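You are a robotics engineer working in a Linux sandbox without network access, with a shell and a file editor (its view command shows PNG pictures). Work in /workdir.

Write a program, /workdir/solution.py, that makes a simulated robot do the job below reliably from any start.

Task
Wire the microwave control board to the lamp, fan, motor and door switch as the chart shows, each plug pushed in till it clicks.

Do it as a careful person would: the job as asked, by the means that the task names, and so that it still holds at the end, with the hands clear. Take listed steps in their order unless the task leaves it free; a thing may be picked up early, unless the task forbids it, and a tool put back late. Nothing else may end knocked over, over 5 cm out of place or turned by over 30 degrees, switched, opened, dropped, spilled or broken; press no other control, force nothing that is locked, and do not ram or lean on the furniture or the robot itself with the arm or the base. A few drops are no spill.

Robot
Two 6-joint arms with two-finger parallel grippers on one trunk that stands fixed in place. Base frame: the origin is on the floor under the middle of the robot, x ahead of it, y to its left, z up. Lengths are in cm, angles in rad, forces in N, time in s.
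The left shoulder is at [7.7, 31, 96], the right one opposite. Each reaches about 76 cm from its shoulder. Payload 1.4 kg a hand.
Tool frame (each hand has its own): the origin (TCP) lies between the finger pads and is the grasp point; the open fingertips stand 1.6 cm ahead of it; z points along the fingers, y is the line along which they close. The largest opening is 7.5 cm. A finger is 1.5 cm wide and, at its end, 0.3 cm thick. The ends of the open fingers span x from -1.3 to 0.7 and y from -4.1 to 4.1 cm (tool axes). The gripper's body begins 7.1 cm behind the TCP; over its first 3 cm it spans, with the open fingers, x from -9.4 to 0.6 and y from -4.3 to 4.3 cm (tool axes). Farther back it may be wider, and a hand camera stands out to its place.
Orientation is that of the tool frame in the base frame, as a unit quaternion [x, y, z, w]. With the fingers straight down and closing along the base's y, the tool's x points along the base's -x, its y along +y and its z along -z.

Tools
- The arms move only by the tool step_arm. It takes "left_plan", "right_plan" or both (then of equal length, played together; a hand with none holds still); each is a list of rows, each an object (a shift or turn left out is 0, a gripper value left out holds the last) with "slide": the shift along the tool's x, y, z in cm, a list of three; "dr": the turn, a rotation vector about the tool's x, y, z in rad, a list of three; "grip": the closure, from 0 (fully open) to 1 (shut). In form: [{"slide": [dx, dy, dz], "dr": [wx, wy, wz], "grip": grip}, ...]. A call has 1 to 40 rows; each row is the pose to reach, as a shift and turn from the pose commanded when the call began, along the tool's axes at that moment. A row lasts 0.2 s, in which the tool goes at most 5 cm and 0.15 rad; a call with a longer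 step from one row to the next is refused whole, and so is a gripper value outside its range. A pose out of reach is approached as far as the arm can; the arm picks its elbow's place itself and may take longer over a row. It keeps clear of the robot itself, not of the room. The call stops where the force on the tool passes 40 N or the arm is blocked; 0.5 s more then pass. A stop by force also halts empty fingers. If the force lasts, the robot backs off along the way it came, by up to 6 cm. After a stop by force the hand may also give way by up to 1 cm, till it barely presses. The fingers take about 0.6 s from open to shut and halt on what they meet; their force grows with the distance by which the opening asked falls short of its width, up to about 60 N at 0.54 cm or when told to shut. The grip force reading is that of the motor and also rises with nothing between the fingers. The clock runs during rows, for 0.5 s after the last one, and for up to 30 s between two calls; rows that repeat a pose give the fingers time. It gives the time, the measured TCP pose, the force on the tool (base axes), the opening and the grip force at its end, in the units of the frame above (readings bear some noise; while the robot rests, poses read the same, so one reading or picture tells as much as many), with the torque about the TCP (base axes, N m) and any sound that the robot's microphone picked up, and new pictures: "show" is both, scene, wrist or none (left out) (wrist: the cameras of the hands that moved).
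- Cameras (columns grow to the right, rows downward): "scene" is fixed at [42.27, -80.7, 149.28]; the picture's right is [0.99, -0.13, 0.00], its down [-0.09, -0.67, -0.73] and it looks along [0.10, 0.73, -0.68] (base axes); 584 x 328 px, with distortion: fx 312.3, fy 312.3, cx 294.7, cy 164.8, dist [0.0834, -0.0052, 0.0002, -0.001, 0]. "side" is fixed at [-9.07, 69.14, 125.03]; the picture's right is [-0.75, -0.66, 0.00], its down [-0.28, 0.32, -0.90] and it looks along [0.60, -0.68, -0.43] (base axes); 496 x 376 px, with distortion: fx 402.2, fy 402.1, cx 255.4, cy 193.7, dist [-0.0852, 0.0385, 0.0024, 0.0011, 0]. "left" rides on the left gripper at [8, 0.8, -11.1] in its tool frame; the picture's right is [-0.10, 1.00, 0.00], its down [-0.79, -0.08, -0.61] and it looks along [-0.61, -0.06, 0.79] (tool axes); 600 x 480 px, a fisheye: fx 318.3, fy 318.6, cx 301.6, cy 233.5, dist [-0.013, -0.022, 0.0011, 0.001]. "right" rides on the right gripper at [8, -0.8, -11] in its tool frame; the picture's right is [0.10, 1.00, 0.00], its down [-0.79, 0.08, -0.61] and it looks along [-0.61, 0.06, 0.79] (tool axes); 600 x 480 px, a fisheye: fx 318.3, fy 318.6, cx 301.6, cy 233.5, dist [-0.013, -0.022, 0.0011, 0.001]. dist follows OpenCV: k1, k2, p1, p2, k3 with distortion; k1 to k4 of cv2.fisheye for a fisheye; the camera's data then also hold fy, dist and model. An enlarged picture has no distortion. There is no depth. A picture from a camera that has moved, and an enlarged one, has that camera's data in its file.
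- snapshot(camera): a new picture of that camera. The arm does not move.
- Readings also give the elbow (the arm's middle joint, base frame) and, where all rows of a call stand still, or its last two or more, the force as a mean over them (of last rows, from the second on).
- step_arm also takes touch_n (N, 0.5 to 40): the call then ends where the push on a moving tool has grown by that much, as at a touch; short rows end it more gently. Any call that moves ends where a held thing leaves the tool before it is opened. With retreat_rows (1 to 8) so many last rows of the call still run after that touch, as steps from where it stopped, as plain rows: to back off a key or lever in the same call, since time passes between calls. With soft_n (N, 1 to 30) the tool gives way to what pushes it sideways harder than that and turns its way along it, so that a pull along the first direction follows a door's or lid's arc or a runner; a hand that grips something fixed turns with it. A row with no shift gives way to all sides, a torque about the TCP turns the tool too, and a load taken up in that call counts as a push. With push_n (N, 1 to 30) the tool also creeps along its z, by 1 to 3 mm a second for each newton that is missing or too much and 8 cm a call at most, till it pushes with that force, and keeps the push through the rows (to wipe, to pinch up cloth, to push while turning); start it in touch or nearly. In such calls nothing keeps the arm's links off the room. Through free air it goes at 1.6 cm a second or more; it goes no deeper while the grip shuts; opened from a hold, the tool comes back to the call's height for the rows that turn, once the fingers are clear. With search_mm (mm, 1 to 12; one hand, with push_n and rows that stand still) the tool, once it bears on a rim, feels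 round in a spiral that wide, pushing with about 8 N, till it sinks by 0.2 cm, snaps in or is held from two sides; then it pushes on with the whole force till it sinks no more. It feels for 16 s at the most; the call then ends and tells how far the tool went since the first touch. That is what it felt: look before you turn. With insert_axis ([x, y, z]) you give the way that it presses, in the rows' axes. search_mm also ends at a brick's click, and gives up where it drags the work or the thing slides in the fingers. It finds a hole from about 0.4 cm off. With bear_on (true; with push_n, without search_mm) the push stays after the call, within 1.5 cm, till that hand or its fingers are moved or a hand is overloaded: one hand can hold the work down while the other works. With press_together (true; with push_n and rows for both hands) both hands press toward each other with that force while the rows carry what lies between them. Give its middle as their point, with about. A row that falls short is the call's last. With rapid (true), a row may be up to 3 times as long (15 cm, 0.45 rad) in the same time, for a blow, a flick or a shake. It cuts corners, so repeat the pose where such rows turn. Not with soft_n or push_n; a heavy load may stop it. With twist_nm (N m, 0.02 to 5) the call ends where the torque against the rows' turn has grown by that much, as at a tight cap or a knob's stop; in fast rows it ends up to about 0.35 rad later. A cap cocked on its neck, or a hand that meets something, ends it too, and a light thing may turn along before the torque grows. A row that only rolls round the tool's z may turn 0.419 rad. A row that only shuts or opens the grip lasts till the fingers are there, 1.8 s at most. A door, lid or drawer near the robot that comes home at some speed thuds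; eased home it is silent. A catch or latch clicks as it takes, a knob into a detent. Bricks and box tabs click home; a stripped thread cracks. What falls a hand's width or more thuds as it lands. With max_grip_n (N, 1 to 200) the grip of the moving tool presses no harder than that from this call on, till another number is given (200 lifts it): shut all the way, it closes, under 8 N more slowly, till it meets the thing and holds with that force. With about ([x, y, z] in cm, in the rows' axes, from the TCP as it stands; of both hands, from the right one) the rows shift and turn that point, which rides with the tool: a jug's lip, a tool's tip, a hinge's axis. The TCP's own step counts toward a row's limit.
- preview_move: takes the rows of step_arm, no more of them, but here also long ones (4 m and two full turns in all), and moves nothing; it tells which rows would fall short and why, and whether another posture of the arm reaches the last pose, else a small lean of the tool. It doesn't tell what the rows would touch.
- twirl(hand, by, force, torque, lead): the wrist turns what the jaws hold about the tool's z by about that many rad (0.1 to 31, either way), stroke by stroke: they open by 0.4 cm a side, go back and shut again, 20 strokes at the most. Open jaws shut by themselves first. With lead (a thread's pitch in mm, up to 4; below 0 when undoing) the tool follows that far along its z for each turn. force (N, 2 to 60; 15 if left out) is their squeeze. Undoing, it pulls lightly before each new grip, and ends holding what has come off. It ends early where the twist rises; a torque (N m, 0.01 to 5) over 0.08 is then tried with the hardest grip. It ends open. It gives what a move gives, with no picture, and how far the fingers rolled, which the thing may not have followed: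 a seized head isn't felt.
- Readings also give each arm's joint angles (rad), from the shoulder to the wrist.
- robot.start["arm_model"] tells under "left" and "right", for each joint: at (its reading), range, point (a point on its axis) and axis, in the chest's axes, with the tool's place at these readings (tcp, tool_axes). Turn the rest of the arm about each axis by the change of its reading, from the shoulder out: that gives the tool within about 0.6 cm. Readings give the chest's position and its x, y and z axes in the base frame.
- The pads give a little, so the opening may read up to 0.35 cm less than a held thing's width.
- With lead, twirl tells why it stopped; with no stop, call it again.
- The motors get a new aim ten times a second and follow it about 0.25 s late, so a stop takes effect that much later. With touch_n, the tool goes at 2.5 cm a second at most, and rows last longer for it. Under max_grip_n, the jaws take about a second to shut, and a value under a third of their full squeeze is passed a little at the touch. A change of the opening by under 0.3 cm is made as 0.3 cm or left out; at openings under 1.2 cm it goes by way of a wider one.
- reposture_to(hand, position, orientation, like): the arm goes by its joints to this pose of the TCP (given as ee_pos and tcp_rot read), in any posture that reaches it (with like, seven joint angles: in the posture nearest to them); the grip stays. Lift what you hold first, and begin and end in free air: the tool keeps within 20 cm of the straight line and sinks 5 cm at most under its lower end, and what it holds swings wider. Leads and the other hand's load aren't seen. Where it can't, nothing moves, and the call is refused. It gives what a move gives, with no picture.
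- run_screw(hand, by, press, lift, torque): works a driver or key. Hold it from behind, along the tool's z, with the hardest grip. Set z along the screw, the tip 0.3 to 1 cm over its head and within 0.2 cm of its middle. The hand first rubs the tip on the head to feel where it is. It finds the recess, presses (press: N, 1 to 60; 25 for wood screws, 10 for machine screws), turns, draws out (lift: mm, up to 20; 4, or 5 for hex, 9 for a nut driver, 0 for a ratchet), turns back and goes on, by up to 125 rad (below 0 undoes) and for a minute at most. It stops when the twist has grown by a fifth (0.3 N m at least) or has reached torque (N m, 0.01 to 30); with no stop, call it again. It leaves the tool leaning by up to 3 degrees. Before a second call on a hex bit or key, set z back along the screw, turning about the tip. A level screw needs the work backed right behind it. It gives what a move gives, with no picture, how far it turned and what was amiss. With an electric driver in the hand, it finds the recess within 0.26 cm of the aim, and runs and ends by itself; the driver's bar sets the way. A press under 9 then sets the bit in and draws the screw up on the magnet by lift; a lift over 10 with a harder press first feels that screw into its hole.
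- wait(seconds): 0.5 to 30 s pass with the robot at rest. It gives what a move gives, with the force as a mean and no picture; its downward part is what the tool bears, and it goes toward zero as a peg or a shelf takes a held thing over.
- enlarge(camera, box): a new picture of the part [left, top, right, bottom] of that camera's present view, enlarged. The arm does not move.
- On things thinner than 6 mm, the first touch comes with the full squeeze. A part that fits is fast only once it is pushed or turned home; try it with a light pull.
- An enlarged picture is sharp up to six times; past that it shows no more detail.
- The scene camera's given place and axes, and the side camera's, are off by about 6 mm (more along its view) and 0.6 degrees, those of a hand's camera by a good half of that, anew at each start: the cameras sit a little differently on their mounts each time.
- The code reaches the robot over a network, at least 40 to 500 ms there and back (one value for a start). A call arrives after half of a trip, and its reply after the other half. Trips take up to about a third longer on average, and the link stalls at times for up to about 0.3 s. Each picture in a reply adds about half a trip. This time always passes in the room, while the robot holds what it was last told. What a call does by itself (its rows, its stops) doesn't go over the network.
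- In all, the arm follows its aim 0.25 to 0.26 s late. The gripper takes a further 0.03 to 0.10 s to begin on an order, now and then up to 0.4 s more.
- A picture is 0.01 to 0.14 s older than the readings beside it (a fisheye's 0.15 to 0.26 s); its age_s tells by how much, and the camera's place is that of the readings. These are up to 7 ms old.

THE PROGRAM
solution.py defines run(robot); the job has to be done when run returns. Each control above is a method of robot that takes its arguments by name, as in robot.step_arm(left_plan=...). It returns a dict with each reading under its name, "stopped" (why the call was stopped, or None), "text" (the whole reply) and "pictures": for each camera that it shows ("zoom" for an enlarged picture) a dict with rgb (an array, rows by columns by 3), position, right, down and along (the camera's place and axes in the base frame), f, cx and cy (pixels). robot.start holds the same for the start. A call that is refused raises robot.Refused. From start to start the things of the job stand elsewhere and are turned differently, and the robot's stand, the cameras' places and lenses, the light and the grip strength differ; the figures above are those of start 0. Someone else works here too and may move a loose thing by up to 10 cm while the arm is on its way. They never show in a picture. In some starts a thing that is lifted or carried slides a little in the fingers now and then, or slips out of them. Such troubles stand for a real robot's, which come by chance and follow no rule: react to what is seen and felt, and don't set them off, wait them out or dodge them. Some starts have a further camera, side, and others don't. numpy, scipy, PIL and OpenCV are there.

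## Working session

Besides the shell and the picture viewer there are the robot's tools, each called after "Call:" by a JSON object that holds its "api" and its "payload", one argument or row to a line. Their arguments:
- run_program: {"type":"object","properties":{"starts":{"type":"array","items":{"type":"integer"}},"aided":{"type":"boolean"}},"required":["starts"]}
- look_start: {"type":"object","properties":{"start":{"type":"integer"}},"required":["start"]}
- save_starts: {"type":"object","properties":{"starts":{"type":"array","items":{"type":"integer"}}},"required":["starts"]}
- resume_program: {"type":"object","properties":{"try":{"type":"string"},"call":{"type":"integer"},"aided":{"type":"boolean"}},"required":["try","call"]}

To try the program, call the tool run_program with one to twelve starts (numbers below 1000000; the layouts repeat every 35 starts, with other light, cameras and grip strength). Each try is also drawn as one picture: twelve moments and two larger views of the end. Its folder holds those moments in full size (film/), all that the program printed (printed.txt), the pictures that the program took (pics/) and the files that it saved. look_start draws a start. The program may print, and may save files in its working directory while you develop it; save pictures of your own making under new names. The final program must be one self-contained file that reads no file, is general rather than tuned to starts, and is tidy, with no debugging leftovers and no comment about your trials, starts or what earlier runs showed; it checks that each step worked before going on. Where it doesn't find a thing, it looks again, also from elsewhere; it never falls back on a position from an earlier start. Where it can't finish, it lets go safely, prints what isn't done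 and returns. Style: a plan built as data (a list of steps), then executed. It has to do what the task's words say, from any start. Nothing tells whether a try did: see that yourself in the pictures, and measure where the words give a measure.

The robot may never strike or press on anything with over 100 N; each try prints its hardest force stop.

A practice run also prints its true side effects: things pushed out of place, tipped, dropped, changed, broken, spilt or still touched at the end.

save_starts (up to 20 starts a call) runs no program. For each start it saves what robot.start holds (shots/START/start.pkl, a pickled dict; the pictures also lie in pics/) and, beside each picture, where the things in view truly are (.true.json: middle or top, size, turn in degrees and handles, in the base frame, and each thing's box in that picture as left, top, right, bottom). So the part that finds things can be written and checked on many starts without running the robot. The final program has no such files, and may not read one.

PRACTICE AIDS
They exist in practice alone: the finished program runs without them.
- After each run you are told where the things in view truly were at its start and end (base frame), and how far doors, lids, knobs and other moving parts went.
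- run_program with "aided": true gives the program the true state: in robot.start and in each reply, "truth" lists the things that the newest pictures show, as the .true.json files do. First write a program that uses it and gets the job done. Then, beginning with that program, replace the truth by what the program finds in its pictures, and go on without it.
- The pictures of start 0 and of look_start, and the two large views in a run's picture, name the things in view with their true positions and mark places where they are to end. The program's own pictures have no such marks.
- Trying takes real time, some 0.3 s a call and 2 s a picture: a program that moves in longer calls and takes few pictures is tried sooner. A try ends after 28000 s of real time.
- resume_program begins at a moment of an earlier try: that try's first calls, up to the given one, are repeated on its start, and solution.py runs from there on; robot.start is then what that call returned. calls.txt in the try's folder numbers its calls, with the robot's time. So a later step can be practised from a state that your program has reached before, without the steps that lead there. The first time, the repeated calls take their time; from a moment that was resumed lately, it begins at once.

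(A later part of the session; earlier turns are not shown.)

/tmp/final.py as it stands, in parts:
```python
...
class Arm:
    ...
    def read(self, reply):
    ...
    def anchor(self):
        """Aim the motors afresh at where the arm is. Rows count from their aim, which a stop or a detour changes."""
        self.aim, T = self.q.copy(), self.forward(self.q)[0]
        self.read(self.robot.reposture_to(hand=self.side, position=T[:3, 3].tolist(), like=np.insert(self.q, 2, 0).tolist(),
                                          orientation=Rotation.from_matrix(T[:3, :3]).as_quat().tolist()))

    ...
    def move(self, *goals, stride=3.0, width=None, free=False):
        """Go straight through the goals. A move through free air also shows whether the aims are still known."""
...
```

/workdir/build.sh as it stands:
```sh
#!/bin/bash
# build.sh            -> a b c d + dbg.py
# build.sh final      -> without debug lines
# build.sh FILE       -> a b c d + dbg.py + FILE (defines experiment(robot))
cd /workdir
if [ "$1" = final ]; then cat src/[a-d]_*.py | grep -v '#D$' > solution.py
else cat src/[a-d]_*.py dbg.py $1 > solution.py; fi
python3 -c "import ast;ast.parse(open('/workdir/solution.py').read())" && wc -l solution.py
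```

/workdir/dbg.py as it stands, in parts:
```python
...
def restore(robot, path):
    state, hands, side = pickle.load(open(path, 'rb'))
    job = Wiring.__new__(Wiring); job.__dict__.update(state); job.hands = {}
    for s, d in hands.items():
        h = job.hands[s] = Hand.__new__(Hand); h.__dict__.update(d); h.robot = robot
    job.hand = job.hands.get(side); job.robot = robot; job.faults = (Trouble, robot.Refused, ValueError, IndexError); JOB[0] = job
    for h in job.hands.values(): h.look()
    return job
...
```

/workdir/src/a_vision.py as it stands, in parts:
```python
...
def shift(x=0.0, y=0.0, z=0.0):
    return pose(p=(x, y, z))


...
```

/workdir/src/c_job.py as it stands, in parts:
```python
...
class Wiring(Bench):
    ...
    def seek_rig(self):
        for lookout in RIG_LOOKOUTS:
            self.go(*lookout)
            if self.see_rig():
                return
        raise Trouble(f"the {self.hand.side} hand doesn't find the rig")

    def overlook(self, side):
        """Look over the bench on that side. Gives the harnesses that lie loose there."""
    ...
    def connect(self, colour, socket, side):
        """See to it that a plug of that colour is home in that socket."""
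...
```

```bash
cd /workdir && sed -n 760,980p src/c_job.py; cat src/d_plan.py; cat dbg.py
```

```text
        stretch, grasp, way = self.pinch_for(self.stretches_from(self.ends(self.colour)), LEAD / 2,
                                             lambda stretch, grasp, _: self.clear_way(stretch, grasp, lift, rig))
        log('  hoist', self.colour, flat(stretch), show(grasp @ inv(pinch(0)))[3:], lift) #D
        stretch = self.pinch_lead(stretch, grasp)
        self.hand.move(*(T @ grasp for T in (shift(z=lift / 2.5) @ stretch, *way)), stride=1.5)
        log('  landed', self.hand.width, show(inv(way[-1] @ grasp) @ self.hand.pose)[:3], self.hand.force) #D
        self.let_go()

    def unhook(self):
        """Take a harness that lies over the rig's end by its outer plug, high up and then out to the side."""
        hand, plugs = self.hand, sorted(self.see_plugs(), key=lambda plug: -self.hand.sign * plug[1, 3])
        choices = [(plug, grip) for plug in plugs for grip in GRIPS if self.suits(hand, seat(plug) @ hold(*grip), plug)]
        if not choices:
            raise Trouble("the plugs are out of reach")
        plug, grip = choices[0]
        self.pick(plug, grip)
        log('  unhook', flat(plug), grip) #D
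        x, y, _ = (self.rig @ shift(0, hand.sign * END))[:3, 3]
        out = hand.sign * min(abs(y) + 32, self.edges[hand.side] - 6)
        way = [shift(z=4) @ plug, level(x, y, TABLE + 24), level(50, out, TABLE + 20), level(46, out, TABLE + 6),
               level(52, out, LYING + 0.2)]
        hand.move(*(T @ inv(self.held) for T in way), stride=2.0)
        self.let_go()

    def swing(self, yaw):
        """Lift the rig's near end by its last socket, and swing it about the far end to that heading."""
        hand = self.hand
        handle, foot = shift(FACE + 2.05, hand.sign * SOCKETS[0], 2.8), shift(3, -hand.sign * END)

        def turned(share, lift=0.0):
            """The rig's pose after that share of the way, with its near end lifted by that angle."""
            return self.rig @ foot @ turn(z=share * (yaw - heading(self.rig))) @ turn(x=hand.sign * lift) @ inv(foot)

        pitch = next((p for p in PITCHES if all(hand.reaches(turned(k) @ handle @ hold(p)) for k in (0, 1))), PITCHES[0])
        hand.move(shift(z=9) @ self.rig @ handle @ hold(pitch), width=4.5, free=True)
        for up in (3.5, 0):
            if not self.see_rig():
                raise Trouble("the rig is out of sight")
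            hand.settle(shift(z=up) @ self.rig @ handle @ hold(pitch), 0.25)
        hand.grip(0)
        log('  swing', np.degrees([heading(self.rig), yaw]), pitch, hand.width, hand.force) #D
        if not 2.0 < hand.width < 2.6:
            raise Trouble("the fingers didn't close on the socket")
        grasp = inv(self.rig) @ hand.pose
        try:
            hand.haul([turned(share, 0.045) @ grasp for share in np.linspace(0, 1, 5)] + [turned(1) @ grasp])
        finally:
            self.rig = min((turned(share) for share in np.linspace(0, 1, 21)), key=lambda T: apart(T @ grasp, hand.pose))
            hand.relax()
            self.let_go()

    # -------- plugging in

    def press_home(self, socket):
        """Push the plug in by short, ever firmer pulses, keeping it square, till it clicks. Bearing down keeps the
        rig from sliding. Tells whether the nose stands in the hole."""
        hand, clicks, lean = self.hand, self.hand.clicks, np.zeros(3)
        for forward in PULSES:
            depth, aside, up, *slant = self.nose(socket)
            lean = np.clip(lean - 0.5 * np.array(slant), -0.06, 0.06)
            square = self.mouth(socket) @ shift(TIP + depth) @ turn(*lean) @ shift(-TIP)
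            force = forward * self.rig[:3, :3] @ (1, -aside, -0.35 - abs(SOCKETS[socket]) / 70 - up)
            pulse = [0.6 * force, force, force, 0.6 * force, 6 * self.rig[:3, 0]]
            hand.push(hand.nearest(square @ inv(self.held), hand.q), pulse)
            log('  pulse', forward, np.degrees(lean).round(1), heard(hand.reply), show(twist(self.nose(socket)))) #D
            if hand.clicks > clicks:
                self.clicked.add(socket)
                return True
            if abs(self.nose(socket)[2]) > 1.2:
                self.see_nose(socket)
                return False
            depth, aside, up = self.see_nose(socket, 2)[:3]
            if not -0.2 < depth < HOME + 0.35 or abs(aside) > 0.25 or abs(up) > 0.4:
                return False
        return True

    def insert(self, socket, pitch):
        """Bring the held plug to the socket, set it on till it is seen to stand in the hole, and push it home."""
        hand, offset = self.hand, np.zeros(2)
        hand.move(shift(z=2) @ hand.pose)
        self.see_held(hand.zoom(around(hand.pose @ self.held)))
        log('  held', show(hold(pitch) @ self.held), hand.width, self.merit) #D
        self.carry(self.mouth(socket) @ shift(-4.5))
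        for short in (1.3, 0.5):
            self.see_nose(socket)
            slid = untwist(hold(pitch) @ self.held)
            if slid[0] < -0.45 or norm(slid[:3]) > 0.8 or abs(slid[4]) > 0.25:
                raise Trouble("the plug has slid in the fingers")
            hand.settle(self.mouth(socket) @ shift(-short) @ inv(self.held), 0.2 * short, self.rig[:3, 0])
        self.see_nose(socket)
        self.tried.add(socket)
        for _ in range(8):
            axis = self.rig[:3, 0]
            hand.settle(self.mouth(socket) @ shift(-0.2, *offset) @ inv(self.held), 0.07, axis)
            log(' peck', offset, hand.nudges, self.nose(socket)[:3]) #D
            if norm(self.nose(socket)[1:3] - offset) > 0.6:
                raise Trouble("the plug can't be brought before the hole")
            hand.push(hand.q, [force * axis for force in (1, 1, 2, 2, 4, 4)])
            miss = self.see_nose(socket, 0)[1:3] - (0, 0.04)
            if norm(miss) < 0.27 and self.press_home(socket):
                return self.let_go()
            hand.push(hand.q, [2 * axis, 0 * axis])
            retreat = [self.mouth(socket) @ shift(-0.7, *at) @ inv(self.held) for at in (self.nose(socket)[1:3], offset)]
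            hand.move(*retreat, stride=0.5)
            offset = np.clip(offset - 0.5 * miss, -0.3, 0.3)
        raise Trouble("the plug doesn't find the hole")

    def push_again(self, socket, depth):
        """Take a fresh hold of a plug that stands half in, and push it home."""
        hand, pitch = self.servers(socket)[0]
        if hand is not self.hand:
            self.use(hand)
            depth = self.inspect(socket) or depth
        self.pick(self.mouth(socket) @ shift(depth), (pitch, False))
        try:
            self.see_nose(socket)
            self.press_home(socket)
        finally:
            self.let_go()

    def inspect(self, socket):
        """Look how deep a plug of the harness stands in the socket, if need be from several sides."""
        x, y, _ = self.mouth(socket)[:3, 3]
        if not self.hand.reaches(facing(x - 6, y, 86, 0, 0.3)):
            self.use(self.servers(socket)[0][0])
        self.filled[socket], depth = self.colour, np.nan
        for back, aside, z in ((6, 0, 86), (3, 4, 88), (8, -4, 85), (0, 0, 90)):
            self.go(x - back, y * self.hand.sign + aside, z, 0, 0.3)
            if self.see_rig():
                depth = self.see_socket(socket)
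                if depth is None:
                    del self.filled[socket]
                    self.clicked.discard(socket)
                if depth is None or not np.isnan(depth):
                    return depth
        if socket not in self.clicked:
            raise Trouble("the socket can't be seen well")
        return HOME

    def stray_end(self):
        """Where the lead is last seen on its way to a plug that isn't on the open bench."""
        lead = self.leads[self.colour]
        anchors = [anchor[:3, 3] for anchor in self.anchors()]
        traces = [trace(lead, [start]) for start in anchors or lead[np.argsort(lead[:, 0])][::12]]
        along = max(traces, key=lambda along: (along < LEAD).sum(), default=np.zeros(0))
        if (along < LEAD).sum() < 10:
            raise Trouble("the harness is not in sight")
        return level(*lead[np.where(along < LEAD, along, 0).argmax()])

    def fetch(self, socket, side, failed):
        """Find the harness's loose plugs and take the best way on, shunning those that failed on them before."""
        def cost(way):
            alike = [old for old in failed if old[1] == way[1] and apart(old[2], way[2]) < 1.5]
            return way[0] + sum(0.45 + 0.2 * (old[3:] == way[3:]) for old in alike)

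        plugs = self.survey(side)
        way = min(self.ways_on(plugs, socket), key=cost) if plugs else (0, "drag", self.stray_end(), None, None)
        _, step, plug, hand, grip = way
        log(' take', step, hand and hand.side, flat(plug), tilt(plug), grip) #D
        failed.append(way)
        self.taken.append(plug)
        if hand is None:
            return self.drag(socket) if step == "drag" else self.hoist(self.rig, 4)
        self.use(hand)
        self.pick(plug, grip, step == "lift")
        if step == "insert" and hand.width > FLAT:
            return self.insert(socket, grip[0])
        self.lay(socket)

    def put_back(self, socket):
        """Draw a plug that is still held in the air back from the rig and lay it on the bench."""
        hand = self.hand
        if self.held is not None and socket is not None and hand.width > 0.9 and (hand.pose @ self.held)[2, 3] > LYING + 1:
            hand.move(hand.pose @ self.held @ shift(-4) @ inv(self.held), stride=1.5)
            self.lay(socket)

    def drop_off(self):
        """Lower what the hand still holds to the bench, open the fingers and raise them."""
        hand = self.hand
        if hand.width < 1.75 and hand.pose[2, 3] > TABLE + 4 and off_rig(self.rig, hand.pose[:3, 3:].T) > 3:
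            hand.move(shift(z=TABLE + 2.5 - hand.pose[2, 3]) @ hand.pose, stride=1.5)
        if hand.pose[2, 3] < 84 or hand.width < 2:
            self.let_go()

    def attempt(self, step, *arguments, socket=None):
        """Run a step and give its result. If it fails, say so and leave the hand empty and free."""
        try:
            result, self.setbacks = step(*arguments), 0
            return result
        except self.faults as fault:
            self.setbacks += 1
            if not isinstance(fault, Trouble): log(traceback.format_exc()) #D
            print(f"setback ({step.__name__}): {fault}")
        for remedy in (lambda: self.put_back(socket), self.drop_off):
            try:
                remedy()
            except self.faults as fault:
                print("while letting go:", fault)
        self.held = None

    def advance(self, socket, side, failed):
        """Do the next thing that the socket needs. Tells whether its plug was seen to be home."""
        depth = self.inspect(socket) if socket in self.tried else None
        if depth is None:
            self.tried.discard(socket)
            self.fetch(socket, side, failed)
        elif depth < HOME - (0.3 if socket in self.clicked else 0.1):
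            self.push_again(socket, depth)
        else:
            return True
        return False

    def connect(self, colour, socket, side):
        """See to it that a plug of that colour is home in that socket."""
        self.colour, self.taken, self.laid, self.setbacks, failed = colour, [], [], 0, []
        if socket not in self.checked:
            self.done.discard(socket)
            if not any(self.attempt(self.advance, socket, side, failed, socket=socket) for _ in range(12)):
                raise Trouble(f"the {colour} plug doesn't get home")
            self.done.add(socket)
            self.checked.add(socket)


# ---------------------------------------------------------------- the plan

# Each harness on the chart, with the socket of its part and its socket on the board.
CHART = dict(yellow=(0, 3), blue=(1, 4), red=(6, 2), green=(7, 5))
SURVEY = [(name, dict(side=side)) for side in ("right", "left") for name in ("prepare", "untangle")]


def wiring_plan(job):
    """The steps that wire the board and then go over the sockets, again if anything had to be touched. The side whose
    hand has the longer way goes first, while the bench in front of the rig is free, and on each side the nearer harness."""
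    first = "right" if job.rig[1, 3] > 0 else "left"
    found = {colour: job.found.get(colour, ("left" if CHART[colour][0] < 4 else "right", 99)) for colour in CHART}
    steps = []
    for colour in sorted(CHART, key=lambda colour: (found[colour][0] != first, found[colour][1])):
        plugs = [dict(colour=colour, socket=socket, side=found[colour][0]) for socket in CHART[colour]]
        steps += [("bring", plugs[0]), ("connect", plugs[0]), ("connect", plugs[1])]
    connections = [step for step in steps if step[0] == "connect"]
    return steps + 3 * sorted(connections, key=lambda step: step[1]["socket"], reverse=first == "left")


def execute(job, steps):
    for name, arguments in steps:
        try:
            getattr(job, name)(**arguments)
        except job.faults as fault:
            print(f"step failed ({name}): {fault}")


def run(robot):
    job = Wiring(robot)
    execute(job, SURVEY)
    if job.rig is not None:
        execute(job, wiring_plan(job))
    execute(job, [("park", {})])
    missing = [f"the {colour} plug in socket {socket + 1} from the left"
               for colour, sockets in CHART.items() for socket in sockets if socket not in job.done]
    print("not done: " + ", ".join(missing) if missing else "done: all eight plugs are home")


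# ================= debug harness
import pickle, time, os, builtins, traceback
np.set_printoptions(suppress=True, precision=2, linewidth=200, legacy='1.25')
LOG = open('log.txt', 'w'); CALLS = [0]; ROBOT = [None]
def log(*a): LOG.write(f'{CALLS[0]:4d} ' + ' '.join(map(str, a)) + '\n'); LOG.flush()
TROUBLES = [0, 20]; MAXCALLS = [1400]
class Abort(Exception): pass
def print(*a):
    if str(a[0]).startswith(("done", "not done")): return builtins.print(*a)
    log('!!', *a); TROUBLES[0] += 1
    if TROUBLES[0] > TROUBLES[1]: raise Abort
def show(T): return np.r_[T[:3, 3], np.degrees(rotvec(T[:3, :3])).round(1)]
def flat(T): return np.r_[T[:2, 3], np.degrees(heading(T)).round(1)]
def tilt(T): return np.degrees([(np.arctan2(T[2, 1], T[2, 2]) + np.pi / 2) % np.pi - np.pi / 2, -np.arcsin(T[2, 0])]).round()
def heard(r): return ' '.join(l for l in r['text'].splitlines() if l.startswith('heard'))
def dbg(view, items, tag, hidden=None):
    im = view.rgb[:, :, ::-1].copy()
    for k, (model, T) in enumerate(items):
        for u in view.project(apply(T, model.outline(T, hidden if k == 0 else None, view)[0])):
            cv2.circle(im, tuple(np.round(u).astype(int)), 1, (255, 0, 255) if k == 0 else (255, 255, 0), -1)
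    cv2.imwrite(f'd{CALLS[0]:03d}_{tag}.jpg', im)
def truth(job, socket):
    t = ROBOT[0].last.get('truth')
    if not t: return ''
    t = t['things'] if isinstance(t, dict) else t
    rig = [e for e in t if 'rig' in e['name']]
    if not rig: return ''
    R = level(*rig[0]['centre'][:2], 74, np.radians(rig[0]['yaw'] + 90))
    pl = [apply(inv(R), e['centre']) - [FACE - TIP, SOCKETS[socket], HOLE] for e in t if e['name'] == job.colour + ' harness plug']
    return f"TRUE {min(pl, key=norm) if pl else ''}"
class Spy:
    time = 0
    def __init__(s, robot): s.robot, s.start, s.Refused, s.last = robot, robot.start, robot.Refused, robot.start
    def __getattr__(s, name):
        def call(**kw):
            if CALLS[0] > MAXCALLS[0] or os.path.exists('/workdir/STOP'): raise Abort
            s.last = r = getattr(s.robot, name)(**kw); CALLS[0] += 1; s.time = r.get('time_s', s.time)
            if r.get('stopped') or (heard(r) and 'snap' not in heard(r)): log('** ', name, r.get('stopped'), heard(r))
            if name in ('snapshot', 'enlarge') and JOB[0] is not None:
                j = JOB[0]; h = j.hand
                SHOTS[CALLS[0]] = dict(side=h.side, camera=h.camera, mount=h.mount.copy(), width=h.width, rig=j.rig, held=j.held, filled=dict(j.filled), colour=j.colour, grey=getattr(h, 'view', None) and h.view.grey)
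            return r
        return call
JOB = [None]; SHOTS = {}
def save(job, tag):
    robot = job.hands['left'].robot
    state = {k: v for k, v in job.__dict__.items() if k not in ('hands', 'hand', 'robot', 'faults')}
    hands = {s: {k: v for k, v in h.__dict__.items() if k not in ('robot', 'reply', 'view')} for s, h in job.hands.items()}
    pickle.dump((state, hands, job.hand and job.hand.side), open(f'state_{CALLS[0]:03d}_{tag}.pkl', 'wb'))
def restore(robot, path):
    state, hands, side = pickle.load(open(path, 'rb'))
    job = Wiring.__new__(Wiring); job.__dict__.update(state); job.hands = {}
    for s, d in hands.items():
        h = job.hands[s] = Hand.__new__(Hand); h.__dict__.update(d); h.robot = robot
    job.hand = job.hands.get(side); job.robot = robot; job.faults = (Trouble, robot.Refused, ValueError, IndexError); JOB[0] = job
    for h in job.hands.values(): h.look()
    return job
_connect, _init = Wiring.connect, Wiring.__init__
def connect(self, *a, **k):
    log('==== connect', a or k, round(ROBOT[0].time), 'cpu', round(time.process_time()), time.strftime('%H:%M:%S')); save(self, 'connect')
    try: return _connect(self, *a, **k)
    finally: pickle.dump(SHOTS, open('shots.pkl', 'wb'))
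def init(self, robot): _init(self, robot); JOB[0] = self
Wiring.connect, Wiring.__init__ = connect, init
_run = run
def run(robot):
    ROBOT[0] = Spy(robot)
    try: (globals().get('experiment') or _run)(ROBOT[0])
    except Abort: builtins.print('aborted')
    except Exception: log(traceback.format_exc()); raise
    finally:
        pickle.dump(SHOTS, open('shots.pkl', 'wb'))
        log('END', JOB[0] and JOB[0].filled, round(ROBOT[0].time), 'cpu', round(time.process_time()), time.strftime('%H:%M:%S'))
        builtins.print('in', JOB[0] and len(JOB[0].filled), 'calls', CALLS[0], 'troubles', TROUBLES[0])
```

```bash
cd /workdir && grep -n "^LEAD" src/*.py; cat > exp.py <<'EOF'
BEDS = [('/workdir/runs/048_start260/state_437_connect.pkl', 'red', 2, 'right'),
        ('/workdir/runs/048_start273/state_187_connect.pkl', 'red', 2, 'right'),
        ('/workdir/runs/039_start216/state_358_connect.pkl', 'green', 5, 'right')]
def bed(robot):
    t = robot.start['time_s']
    for (path, colour, socket, side) in BEDS:
        run, call = os.path.dirname(path), int(os.path.basename(path).split('_')[1])
        if abs(float(open(run + '/calls.txt').read().splitlines()[call - 1].split()[1]) - t) < 0.35:
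            job = restore(robot, path); break
    else:
        job = restore(robot, '/workdir/runs/051_start284/state_293_connect.pkl'); colour, socket, side = 'yellow', 3, 'left'
        for h in job.hands.values(): h.read(robot.start); h.anchor()
        job.hand = job.hands['left']; job.hand.move(shift(z=5) @ job.hand.pose); job.seek_rig()
    job.colour, job.taken, job.laid, job.setbacks = colour, [], [], 0
    job.edges = dict(left=48, right=48)
    return job, socket, side
def experiment(robot):
    job, socket, side = bed(robot)
    MAXCALLS[0] = 250
    colour = job.colour
    job.overlook(side)
    job.connect(colour, socket, side)
EOF
./build.sh exp.py
```

```text
src/a_vision.py:301:LEAD = 37.0                                        # length of a harness between the middles of its plugs
1847 solution.py
```

Call:
{"api": "resume_program", "payload": {
  "try": "048_start273",
  "call": 187
}}

```text
start 273: the program ran to its end; ended at 657 s after 251 calls; force stops 0; side effects: none; picture: runs/061_start273/film.png
truly, at the start (base frame, cm): yellow harness lead middle [34.4, 43.9, 74.2]; yellow harness plug middle [45.2, 44.3, 74.6], turned -101.0 degrees; yellow harness plug middle [44.2, 39.5, 74.6], turned -101.0 degrees; blue harness lead middle [56.1, 44.0, 74.2]; blue harness plug middle [62.6, 52.6, 74.6], turned -51.0 degrees; blue harness plug middle [65.7, 48.9, 74.6], turned -51.0 degrees; red harness lead middle [36.7, -23.4, 74.2]; red harness plug middle [46.7, -27.3, 74.6], turned -124.0 degrees; red harness plug middle [44.0, -31.3, 74.6], turned -124.0 degrees; green harness lead middle [37.3, -13.9, 74.2]; green harness plug middle [47.2, -18.0, 74.6], turned -125.0 degrees; green harness plug middle [44.4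, -21.9, 74.6], turned -125.0 degrees
truly, at the end (base frame, cm): yellow harness lead middle [34.4, 43.9, 74.2]; yellow harness plug middle [45.2, 44.3, 74.6], turned -101.0 degrees; yellow harness plug middle [44.2, 39.5, 74.6], turned -101.0 degrees; blue harness lead middle [56.1, 44.0, 74.2]; blue harness plug middle [62.6, 52.6, 74.6], turned -51.0 degrees; blue harness plug middle [65.7, 48.9, 74.6], turned -51.0 degrees; red harness lead middle [40.0, 7.2, 75.5]; red harness plug middle [51.4, -0.5, 77.6], turned 94.0 degrees; red harness plug middle [41.3, 14.1, 74.8], turned 147.0 degrees; green harness lead middle [43.1, -1.7, 75.9]; green harness plug middle [52.3, -8.0, 77.6], turned -84.0 degrees; green harness plug middle [50.6, 6.6, 77.6], turned -81.0 degrees; test rig middle [56.5, 13.1, 77.6], turned -83.0 degrees; wiring chart middle [77.7, 4.1, 87.3], turned -94.0 degrees
aborted
in 3 calls 251 troubles 4
```

Call:
{"api": "resume_program", "payload": {
  "try": "048_start260",
  "call": 437
}}

```text
start 260: the program ran to its end; ended at 822 s after 99 calls; force stops 0; side effects: none; picture: runs/062_start260/film.png
truly, at the start (base frame, cm): yellow harness lead middle [39.8, 36.7, 74.2]; yellow harness plug middle [50.1, 39.9, 74.7], turned -86.0 degrees; yellow harness plug middle [50.5, 35.1, 74.6], turned -86.0 degrees; blue harness lead middle [51.1, 41.8, 74.3]; blue harness plug middle [59.8, 41.6, 74.6], turned -75.0 degrees; blue harness plug middle [61.0, 37.0, 74.6], turned -75.0 degrees; red harness lead middle [45.6, -32.5, 74.4]; red harness plug middle [56.0, -29.7, 74.6], turned -85.0 degrees; red harness plug middle [56.2, -34.6, 74.6], turned -89.0 degrees; green harness lead middle [41.4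, -27.0, 74.4]; green harness plug middle [49.8, -20.0, 74.6], turned -64.0 degrees; green harness plug middle [51.5, -24.5, 74.6], turned -64.0 degrees
truly, at the end (base frame, cm): yellow harness lead middle [37.8, 25.5, 74.2]; yellow harness plug middle [44.4, 35.3, 74.6], turned -44.0 degrees; yellow harness plug middle [46.0, 30.3, 74.6], turned -37.0 degrees; blue harness lead middle [51.1, 41.8, 74.3]; blue harness plug middle [59.8, 41.6, 74.6], turned -75.0 degrees; blue harness plug middle [61.0, 37.0, 74.6], turned -75.0 degrees; red harness lead middle [40.4, 3.4, 76.4]; red harness plug middle [49.8, 13.1, 77.6], turned 85.0 degrees; red harness plug middle [48.3, -5.6, 77.6], turned 85.0 degrees; green harness lead middle [40.6, -5.1, 76.3]; green harness plug middle [47.7, -13.0, 77.6], turned -95.0 degrees; green harness plug middle [48.9, 1.7, 77.6], turned -95.0 degrees; test rig middle [55.9, 6.9, 77.6], turned -95.0 degrees; wiring chart middle [77.0, 1.7, 87.3], turned -93.0 degrees
in 4 calls 99 troubles 0
```

Call:
{"api": "resume_program", "payload": {
  "try": "039_start216",
  "call": 358
}}

```text
start 216: the program ran to its end; ended at 602 s after 82 calls; force stops 0; side effects: none; picture: runs/063_start216/film.png
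truly, at the start (base frame, cm): yellow harness lead middle [59.8, 33.2, 74.2]; yellow harness plug middle [70.5, 31.9, 74.6], turned -110.0 degrees; yellow harness plug middle [68.8, 27.4, 74.6], turned -110.0 degrees; blue harness lead middle [65.7, 35.2, 74.5]; blue harness plug middle [75.4, 38.8, 74.6], turned -75.0 degrees; blue harness plug middle [76.6, 34.2, 74.6], turned -76.0 degrees; red harness lead middle [47.8, -38.5, 74.2]; red harness plug middle [57.7, -42.6, 74.6], turned -126.0 degrees; red harness plug middle [54.9, -46.5, 74.6], turned -126.0 degrees; green harness lead middle [52.3, -31.9, 74.2]; green harness plug middle [62.9, -29.8, 74.6], turned -91.0 degrees; green harness plug middle [62.7, -34.6, 74.6], turned -91.0 degrees; test rig middle [53.2, -2.7, 77.6], turned -85.0 degrees
truly, at the end (base frame, cm): yellow harness lead middle [37.5, 7.4, 76.3]; yellow harness plug middle [46.5, -1.3, 77.6], turned -86.0 degrees; yellow harness plug middle [44.9, 17.1, 77.6], turned -84.0 degrees; blue harness lead middle [37.8, 1.0, 76.4]; blue harness plug middle [46.9, -5.1, 77.6], turned -87.0 degrees; blue harness plug middle [45.5, 9.7, 77.6], turned -84.0 degrees; red harness lead middle [47.8, -38.5, 74.2]; red harness plug middle [57.7, -42.6, 74.6], turned -126.0 degrees; red harness plug middle [54.9, -46.5, 74.6], turned -126.0 degrees; green harness lead middle [41.4, -17.0, 76.6]; green harness plug middle [47.2, -9.0, 77.6], turned 95.0 degrees; green harness plug middle [48.5, -23.7, 77.6], turned -85.0 degrees; test rig middle [53.2, -2.7, 77.6], turned -85.0 degrees; wiring chart middle [76.3, 1.2, 87.3], turned -90.0 degrees
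in 6 calls 82 troubles 0
```

Call:
{"api": "resume_program", "payload": {
  "try": "050_start284",
  "call": 373
}}

```text
start 284: the program ran to its end; ended at 901 s after 151 calls; force stops 0; side effects: none; picture: runs/064_start284/film.png
truly, at the start (base frame, cm): yellow harness lead middle [62.8, 18.6, 74.2]; yellow harness plug middle [71.9, 24.4, 74.6], turned -71.0 degrees; yellow harness plug middle [73.5, 19.8, 74.6], turned -71.0 degrees; blue harness lead middle [54.1, 32.2, 74.2]; blue harness plug middle [64.9, 32.7, 74.6], turned -101.0 degrees; blue harness plug middle [64.0, 27.9, 74.6], turned -101.0 degrees; red harness lead middle [53.5, -49.9, 74.2]; red harness plug middle [62.5, -44.1, 74.6], turned -70.0 degrees; red harness plug middle [64.2, -48.7, 74.6], turned -70.0 degrees; green harness lead middle [53.9, -38.0, 74.2]; green harness plug middle [62.4, -31.4, 74.6], turned -65.0 degrees; green harness plug middle [64.5, -35.7, 74.6], turned -65.0 degrees
truly, at the end (base frame, cm): yellow harness lead middle [36.7, 6.1, 78.7]; yellow harness plug middle [41.0, 15.4, 77.5], turned 110.0 degrees; yellow harness plug middle [46.2, -2.3, 77.6], turned 106.0 degrees; blue harness lead middle [36.7, -1.1, 75.8]; blue harness plug middle [47.3, -6.0, 77.6], turned -75.0 degrees; blue harness plug middle [43.1, 8.3, 77.6], turned -72.0 degrees; red harness lead middle [53.5, -49.9, 74.2]; red harness plug middle [62.5, -44.1, 74.6], turned -70.0 degrees; red harness plug middle [64.2, -48.7, 74.6], turned -70.0 degrees; green harness lead middle [53.9, -38.0, 74.2]; green harness plug middle [62.4, -31.4, 74.6], turned -65.0 degrees; green harness plug middle [64.5, -35.7, 74.6], turned -65.0 degrees; test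 rig middle [53.1, -2.4, 77.6], turned -74.0 degrees; wiring chart middle [82.6, -15.9, 87.3], turned -80.0 degrees
in 4 calls 151 troubles 1
```

```bash
cd /workdir && for r in 061_start273 062_start260 063_start216 064_start284; do echo "== $r"; grep -E "take|place|lay|!!|gripped|====|edge|drag|crowded" runs/$r/log.txt | cut -c1-220; done
```

```text
== 061_start273
   4   edge {'left': 48, 'right': 49.5}
   4 ==== connect ('red', 2, 'right') 231 cpu 1 00:18:58
   7  take move right [ 44.42 -24.4  -69.7 ] [89. -2.] (0.44, False)
  15   gripped 1.2
  15   place [ 48.  -30.  -39.5] () 30.2 [array([ -6.67, -28.92, -45.8 ])]
  15   lay [ 48.  -30.  -39.5] 62.0
  26  take move right [ 49.74 -26.27 -53.9 ] [-2.  0.] (0.44, False)
  35   gripped 1.4
  35   place [ 42.  -14.  -39.5] (-0.3, 0.3) 29.1 [array([-10.84, -12.31, -45.8 ])]
  35   lay [ 42.  -14.  -39.5] 0.0
  44  take move right [ 41.21 -14.88 -57.9 ] [90.  1.] (0.44, False)
  53   gripped 1.2
  53   place [ 50.  -32.  -40.4] () 30.1 [array([ -3.89, -30.89, -45.8 ])]
  53   lay [ 50.  -32.  -40.4] 62.0
  63  take move right [ 52.17 -29.87 -64.7 ] [-1. -1.] (0.44, False)
  72   gripped 1.4
  72   place [ 36.  -18.  -39.5] (-0.3, 0.3) 37.0 [array([-17.18, -15.72, -45.8 ])]
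  72   lay [ 36.  -18.  -39.5] 0.0
  82  take move left [ 35.13 -18.7  -87.  ] [-89.  -3.] (0.52, False)
  95   gripped 1.2
  95   place [ 38.   26.  -14.6] () 150.0 [array([-10.36,  28.02, -20.1 ])]
  95   lay [ 38.   26.  -14.6] -62.0
 109  take move left [ 33.12  18.96 -78.5 ] [88.  1.] (0.44, False)
 120   gripped 1.2
 120   place [ 36.   18.  -61.3] () 151.2 [array([-12.  ,  20.26, -68.8 ])]
 120   lay [ 36.   18.  -61.3] 62.0
 123 !! setback (advance): the left arm stopped in row 23 (left hand): the arm was blocked (hand on the robot's body); the commanded pose is now the measured one
 124   place [ 36.   22.  -38.4] () 149.9 [array([-11.48,  24.23, -45.8 ])]
 124   lay [ 36.   22.  -38.4] -62.0
 142   crowded [  38.86   13.91 -113.8 ] True False 0.06
 142  take lift left [  38.86   13.91 -113.8 ] [-3.  7.] (0.44, True)
 157   gripped 1.36
 157 !! setback (advance): there is no free place for the plug
 166   crowded [  39.36   13.58 -112.9 ] True False 0.06
 166  take drag None [  39.36   13.58 -112.9 ] [ 1. 10.] None
 167   place [44.  18.  51.7] (-0.3, 0.3) 15.9 [array([-5.21, 19.42, 45.8 ])]
 167   drag left [35.51 10.75 58.5 ] [-0.  -8.6 -0. ] to [40.27 13.28 51.7 ]
 177   dragged 0.2 [0.02 0.01 0.08] [0.52 0.62 1.45]
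 184   crowded [  44.06   17.27 -163.2 ] True False 0.03
 184  take lift left [  44.06   17.27 -163.2 ] [90. -3.] (0.44, True)
 200   gripped 1.2
 200 !! setback (advance): there is no free place for the plug
 209  take drag None [  44.76   16.54 -136.7 ] [-35.   0.] None
 210   place [42.  16.  25.8] (-0.3, 0.3) 23.2 [array([-7.42, 17.64, 20.1 ])]
 210   drag left [40.76 14.03 38.7 ] [-0.  -8.6 -0. ] to [36.73 13.45 25.8 ]
 219   dragged 0.24 [0.09 0.01 0.21] [ 3.44 -0.82 -1.56]
 226   crowded [  41.74   14.84 -124.2 ] True False 0.04
 226  take lift left [  41.74   14.84 -124.2 ] [-1.  4.] (0.44, True)
 234   gripped 1.36
 234 !! setback (advance): there is no free place for the plug
 243   crowded [  42.23   14.44 -120.8 ] True False 0.04
 243  take drag None [  42.23   14.44 -120.8 ] [-0. -7.] None
 244   place [38.  18.  51.7] (-0.3, 0.3) 24.4 [array([-11.17,  20.06,  45.8 ])]
 244   drag left [37.48 11.41 46.3 ] [-0.  -8.6 -0. ] to [34.48 13.54 51.7 ]
== 062_start260
   4   edge {'left': 48, 'right': 54.0}
   4 ==== connect ('red', 2, 'right') 668 cpu 1 00:27:48
   9  take move right [ 36.61 -20.39 -17.8 ] [89.  1.] (0.44, False)
  20   gripped 1.21
  20   place [ 44.  -36.  -70.7] () 17.9 [array([ -2.09, -30.87, -68.8 ])]
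  20   lay [ 44.  -36.  -70.7] 62.0
  34  take move right [ 42.28 -28.87 -54.2 ] [ -0. -22.] (0.44, False)
  42   gripped 1.4
  42   place [ 38.  -18.  -47.4] (-0.3, 0.3) 24.2 [array([ -7.98, -13.69, -45.8 ])]
  42   lay [ 38.  -18.  -47.4] 0.0
  51  take insert left [ 38.01 -17.64 -38.8 ] [-1.  1.] (0.52, False)
  66   gripped 1.42
== 063_start216
   4   edge {'left': 48, 'right': 64.0}
   4 ==== connect ('green', 5, 'right') 482 cpu 1 00:31:35
   7  take move right [ 59.47 -28.83  14.6 ] [-89.   3.] (0.68, False)
  16   gripped 1.2
  16   place [ 44. -54. -66.] () 16.0 [array([ -6.04, -30.04, -68.8 ])]
  16   lay [ 44. -54. -66.] 62.0
  25  take move right [ 45.05 -47.55 -71.5 ] [-90.   0.] (0.44, False)
  34   gripped 1.2
  34   place [ 42.  -54.  -42.8] () 55.7 [array([ -8.8 , -29.86, -45.8 ])]
  34   lay [ 42.  -54.  -42.8] 62.0
  43  take insert right [ 44.81 -50.3  -89.6 ] [-2. -1.] (0.44, False)
  51   gripped 1.4
== 064_start284
   9   edge {'left': 58.0, 'right': 48}
   9 ==== connect ('yellow', 3, 'left') 652 cpu 1 00:34:59
  14  take move left [37.13 28.69  2.3 ] [89. -0.] (0.44, False)
  26   gripped 1.19
  26   place [38.  46.  57.5] () 36.5 [array([ 4.5 , 30.96, 45.8 ])]
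  26   lay [38.  46.  57.5] -62.0
  35  take move left [39.03 42.16 44.1 ] [-89.  -1.] (0.44, False)
  46   gripped 1.19
  46   place [36.  44.  57.8] () 77.1 [array([ 3.95, 29.56, 45.8 ])]
  46   lay [36.  44.  57.8] -62.0
  61  take move left [38.56 38.67 31.  ] [-89.   0.] (0.44, False)
  73   gripped 1.19
  73   place [44.  44.  57.6] () 55.9 [array([11.12, 27.99, 45.8 ])]
  73   lay [44.  44.  57.6] -62.0
  82  take insert left [43.57 43.25 58.5 ] [ 1. -3.] (0.44, False)
  90   gripped 1.4
  95 !! setback (advance): the plug has slid in the fingers
  96   place [36.  32.  59.6] (-0.3, 0.3) 16.8 [array([-0.64, 18.24, 45.8 ])]
  96   lay [36.  32.  59.6] 0.0
 112  take insert left [36.58 32.78 67.5 ] [0. 3.] (0.44, False)
 123   gripped 1.4
```

```bash
cd /workdir; echo 273; awk '$1>=187 && $1<400' runs/048_start273/log.txt | grep -E "take|place|lay|!!|====|edge|drag|crowded" | cut -c1-200; echo 260;  awk '$1>=437 && $1<700' runs/048_start260/log.txt | grep -E "take|place|lay|!!|====|edge|drag|crowded" | cut -c1-200 | head -40
```

```text
273
 187 ==== connect {'colour': 'red', 'socket': 2, 'side': 'right'} 227 cpu 12 21:48:37
 190  take move right [ 44.45 -24.62 -70.1 ] [89. -2.] (0.44, False)
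 198   place [ 48.  -24.  -39.7] () 39.7 [array([ -6.08, -22.8 , -45.8 ])]
 198   lay [ 48.  -24.  -39.7] 62.0
 207  take move right [ 49.34 -23.04 -62.8 ] [-90.  -0.] (0.44, False)
 215   place [ 44.  -16.    6.2] () 11.3 [array([ -8.93, -14.53,   0.  ])]
 215   lay [ 44.  -16.    6.2] 62.0
 225  take drag None [ 44.53 -15.76 -17.6 ] [-49.   2.] None
 225   place [ 40.  -12.  -14.1] (-0.3, 0.3) 24.9 [array([-12.13, -10.17, -20.1 ])]
 225   drag right [ 40.32 -12.92 -72.2 ] [-0.  -8.6 -0. ] to [ 34.85 -10.71 -14.1 ]
 236   dragged 0.16 [ 0.06 -0.05  0.23] [ 2.73  1.48 -1.73]
 243  take move right [ 39.7  -12.67 -46.9 ] [-66.   3.] (0.44, False)
 257   place [ 50.  -22.  -14.5] () 19.9 [array([ -3.01, -21.  , -20.1 ])]
 257   lay [ 50.  -22.  -14.5] 62.0
 269  take move right [ 50.76 -21.26 -26.1 ] [-74.   2.] (0.44, False)
 297 !! setback (advance): the fingers didn't close on the plug
 303  take move right [ 50.91 -21.49 -27.8 ] [-79.   1.] (0.52, False)
 311   place [ 40.  -10.   26.3] () 16.8 [array([-12.48,  -7.99,  20.1 ])]
 311   lay [ 40.  -10.   26.3] -62.0
 320  take move right [ 40.59 -11.37  43.9 ] [-90.   8.] (0.44, False)
 335   place [ 44.  -20.  -14.6] () 23.8 [array([ -8.68, -18.41, -20.1 ])]
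 335   lay [ 44.  -20.  -14.6] 62.0
 346  take move right [ 45.21 -16.98   6.  ] [-90.   8.] (0.44, False)
 363   place [ 46.  -18.  -39.6] () 51.5 [array([ -7.15, -16.74, -45.8 ])]
 363   lay [ 46.  -18.  -39.6] 62.0
 377  take drag None [ 46.53 -17.53 -34.  ] [-42.   3.] None
 377   place [ 40.  -16.  -39.7] (-0.3, 0.3) 35.9 [array([-12.79, -14.11, -45.8 ])]
 377   drag right [ 42.17 -13.83 -50.8 ] [-0.  -8.6 -0. ] to [ 35.53 -12.29 -39.7 ]
 388   dragged 0.2 [ 0.07 -0.2   0.2 ] [ 3.03  1.01 -1.72]
 395  take move right [ 40.11 -15.95 -36.3 ] [90. 12.] (0.44, False)
260
 437 ==== connect {'colour': 'red', 'socket': 2, 'side': 'right'} 662 cpu 36 21:57:43
 442  take move right [ 36.5  -20.38 -17.8 ] [89.  2.] (0.44, False)
 454   place [ 44.  -28.  -47.8] () 36.1 [array([ -2.24, -22.84, -45.8 ])]
 454   lay [ 44.  -28.  -47.8] 62.0
 464  take move right [ 43.93 -25.7  -23.  ] [-87.   1.] (0.44, False)
 484   place [ 38.  -18.   -1.9] () 11.7 [array([ -8.29, -13.1 ,   0.  ])]
 484   lay [ 38.  -18.   -1.9] 62.0
 493  take move right [ 37.75 -18.57 -12.4 ] [-65.   3.] (0.44, False)
 506   place [ 48.  -26.  -22.3] () 34.6 [array([  1.8 , -20.43, -20.1 ])]
 506   lay [ 48.  -26.  -22.3] 62.0
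 517  take move right [ 45.8  -23.01  -3.  ] [-82.   1.] (0.44, False)
 525   place [ 40.  -20.  -76.3] () 20.1 [array([ -6.47, -14.78, -74.5 ])]
 525   lay [ 40.  -20.  -76.3] 62.0
 535  take move right [ 40.18 -18.06 -31.2 ] [-56.   2.] (0.44, False)
 564   place [ 36.  -12.   17.8] () 18.7 [array([-10.9 ,  -6.89,  20.1 ])]
 564   lay [ 36.  -12.   17.8] -62.0
 578  take move right [ 35.23 -13.64  33.2 ] [-88.  10.] (0.44, False)
 590   place [ 42.  -24.  -22.6] () 16.5 [array([ -4.56, -18.32, -20.1 ])]
 590   lay [ 42.  -24.  -22.6] 62.0
 601  take move right [ 42.59 -22.58 -12.7 ] [89.  8.] (0.44, False)
 614   place [ 46.  -30.  -47.7] () 48.3 [array([ -0.3 , -24.76, -45.8 ])]
 614   lay [ 46.  -30.  -47.7] 62.0
 625  take move right [ 46.02 -26.55 -28.6 ] [89.  9.] (0.44, False)
 638   place [ 38.  -24.   -1.7] () 20.6 [array([ -8.2 , -19.21,   0.  ])]
 638   lay [ 38.  -24.   -1.7] 62.0
 647  take move right [ 37.86 -24.21 -22.6 ] [89. 12.] (0.44, False)
 656   place [ 44.  -22.   43.9] () 43.1 [array([ -2.3 , -17.01,  45.8 ])]
 656   lay [ 44.  -22.   43.9] -62.0
 665  take move right [ 43.68 -22.42  48.4 ] [-90.  15.] (0.52, False)
 673   place [ 38.  -22.  -76.6] () 24.3 [array([ -8.68, -16.71, -74.5 ])]
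 673   lay [ 38.  -22.  -76.6] 62.0
 683  take insert left [ 37.86 -21.03 -35.2 ] [-21.   5.] (0.52, False)
```

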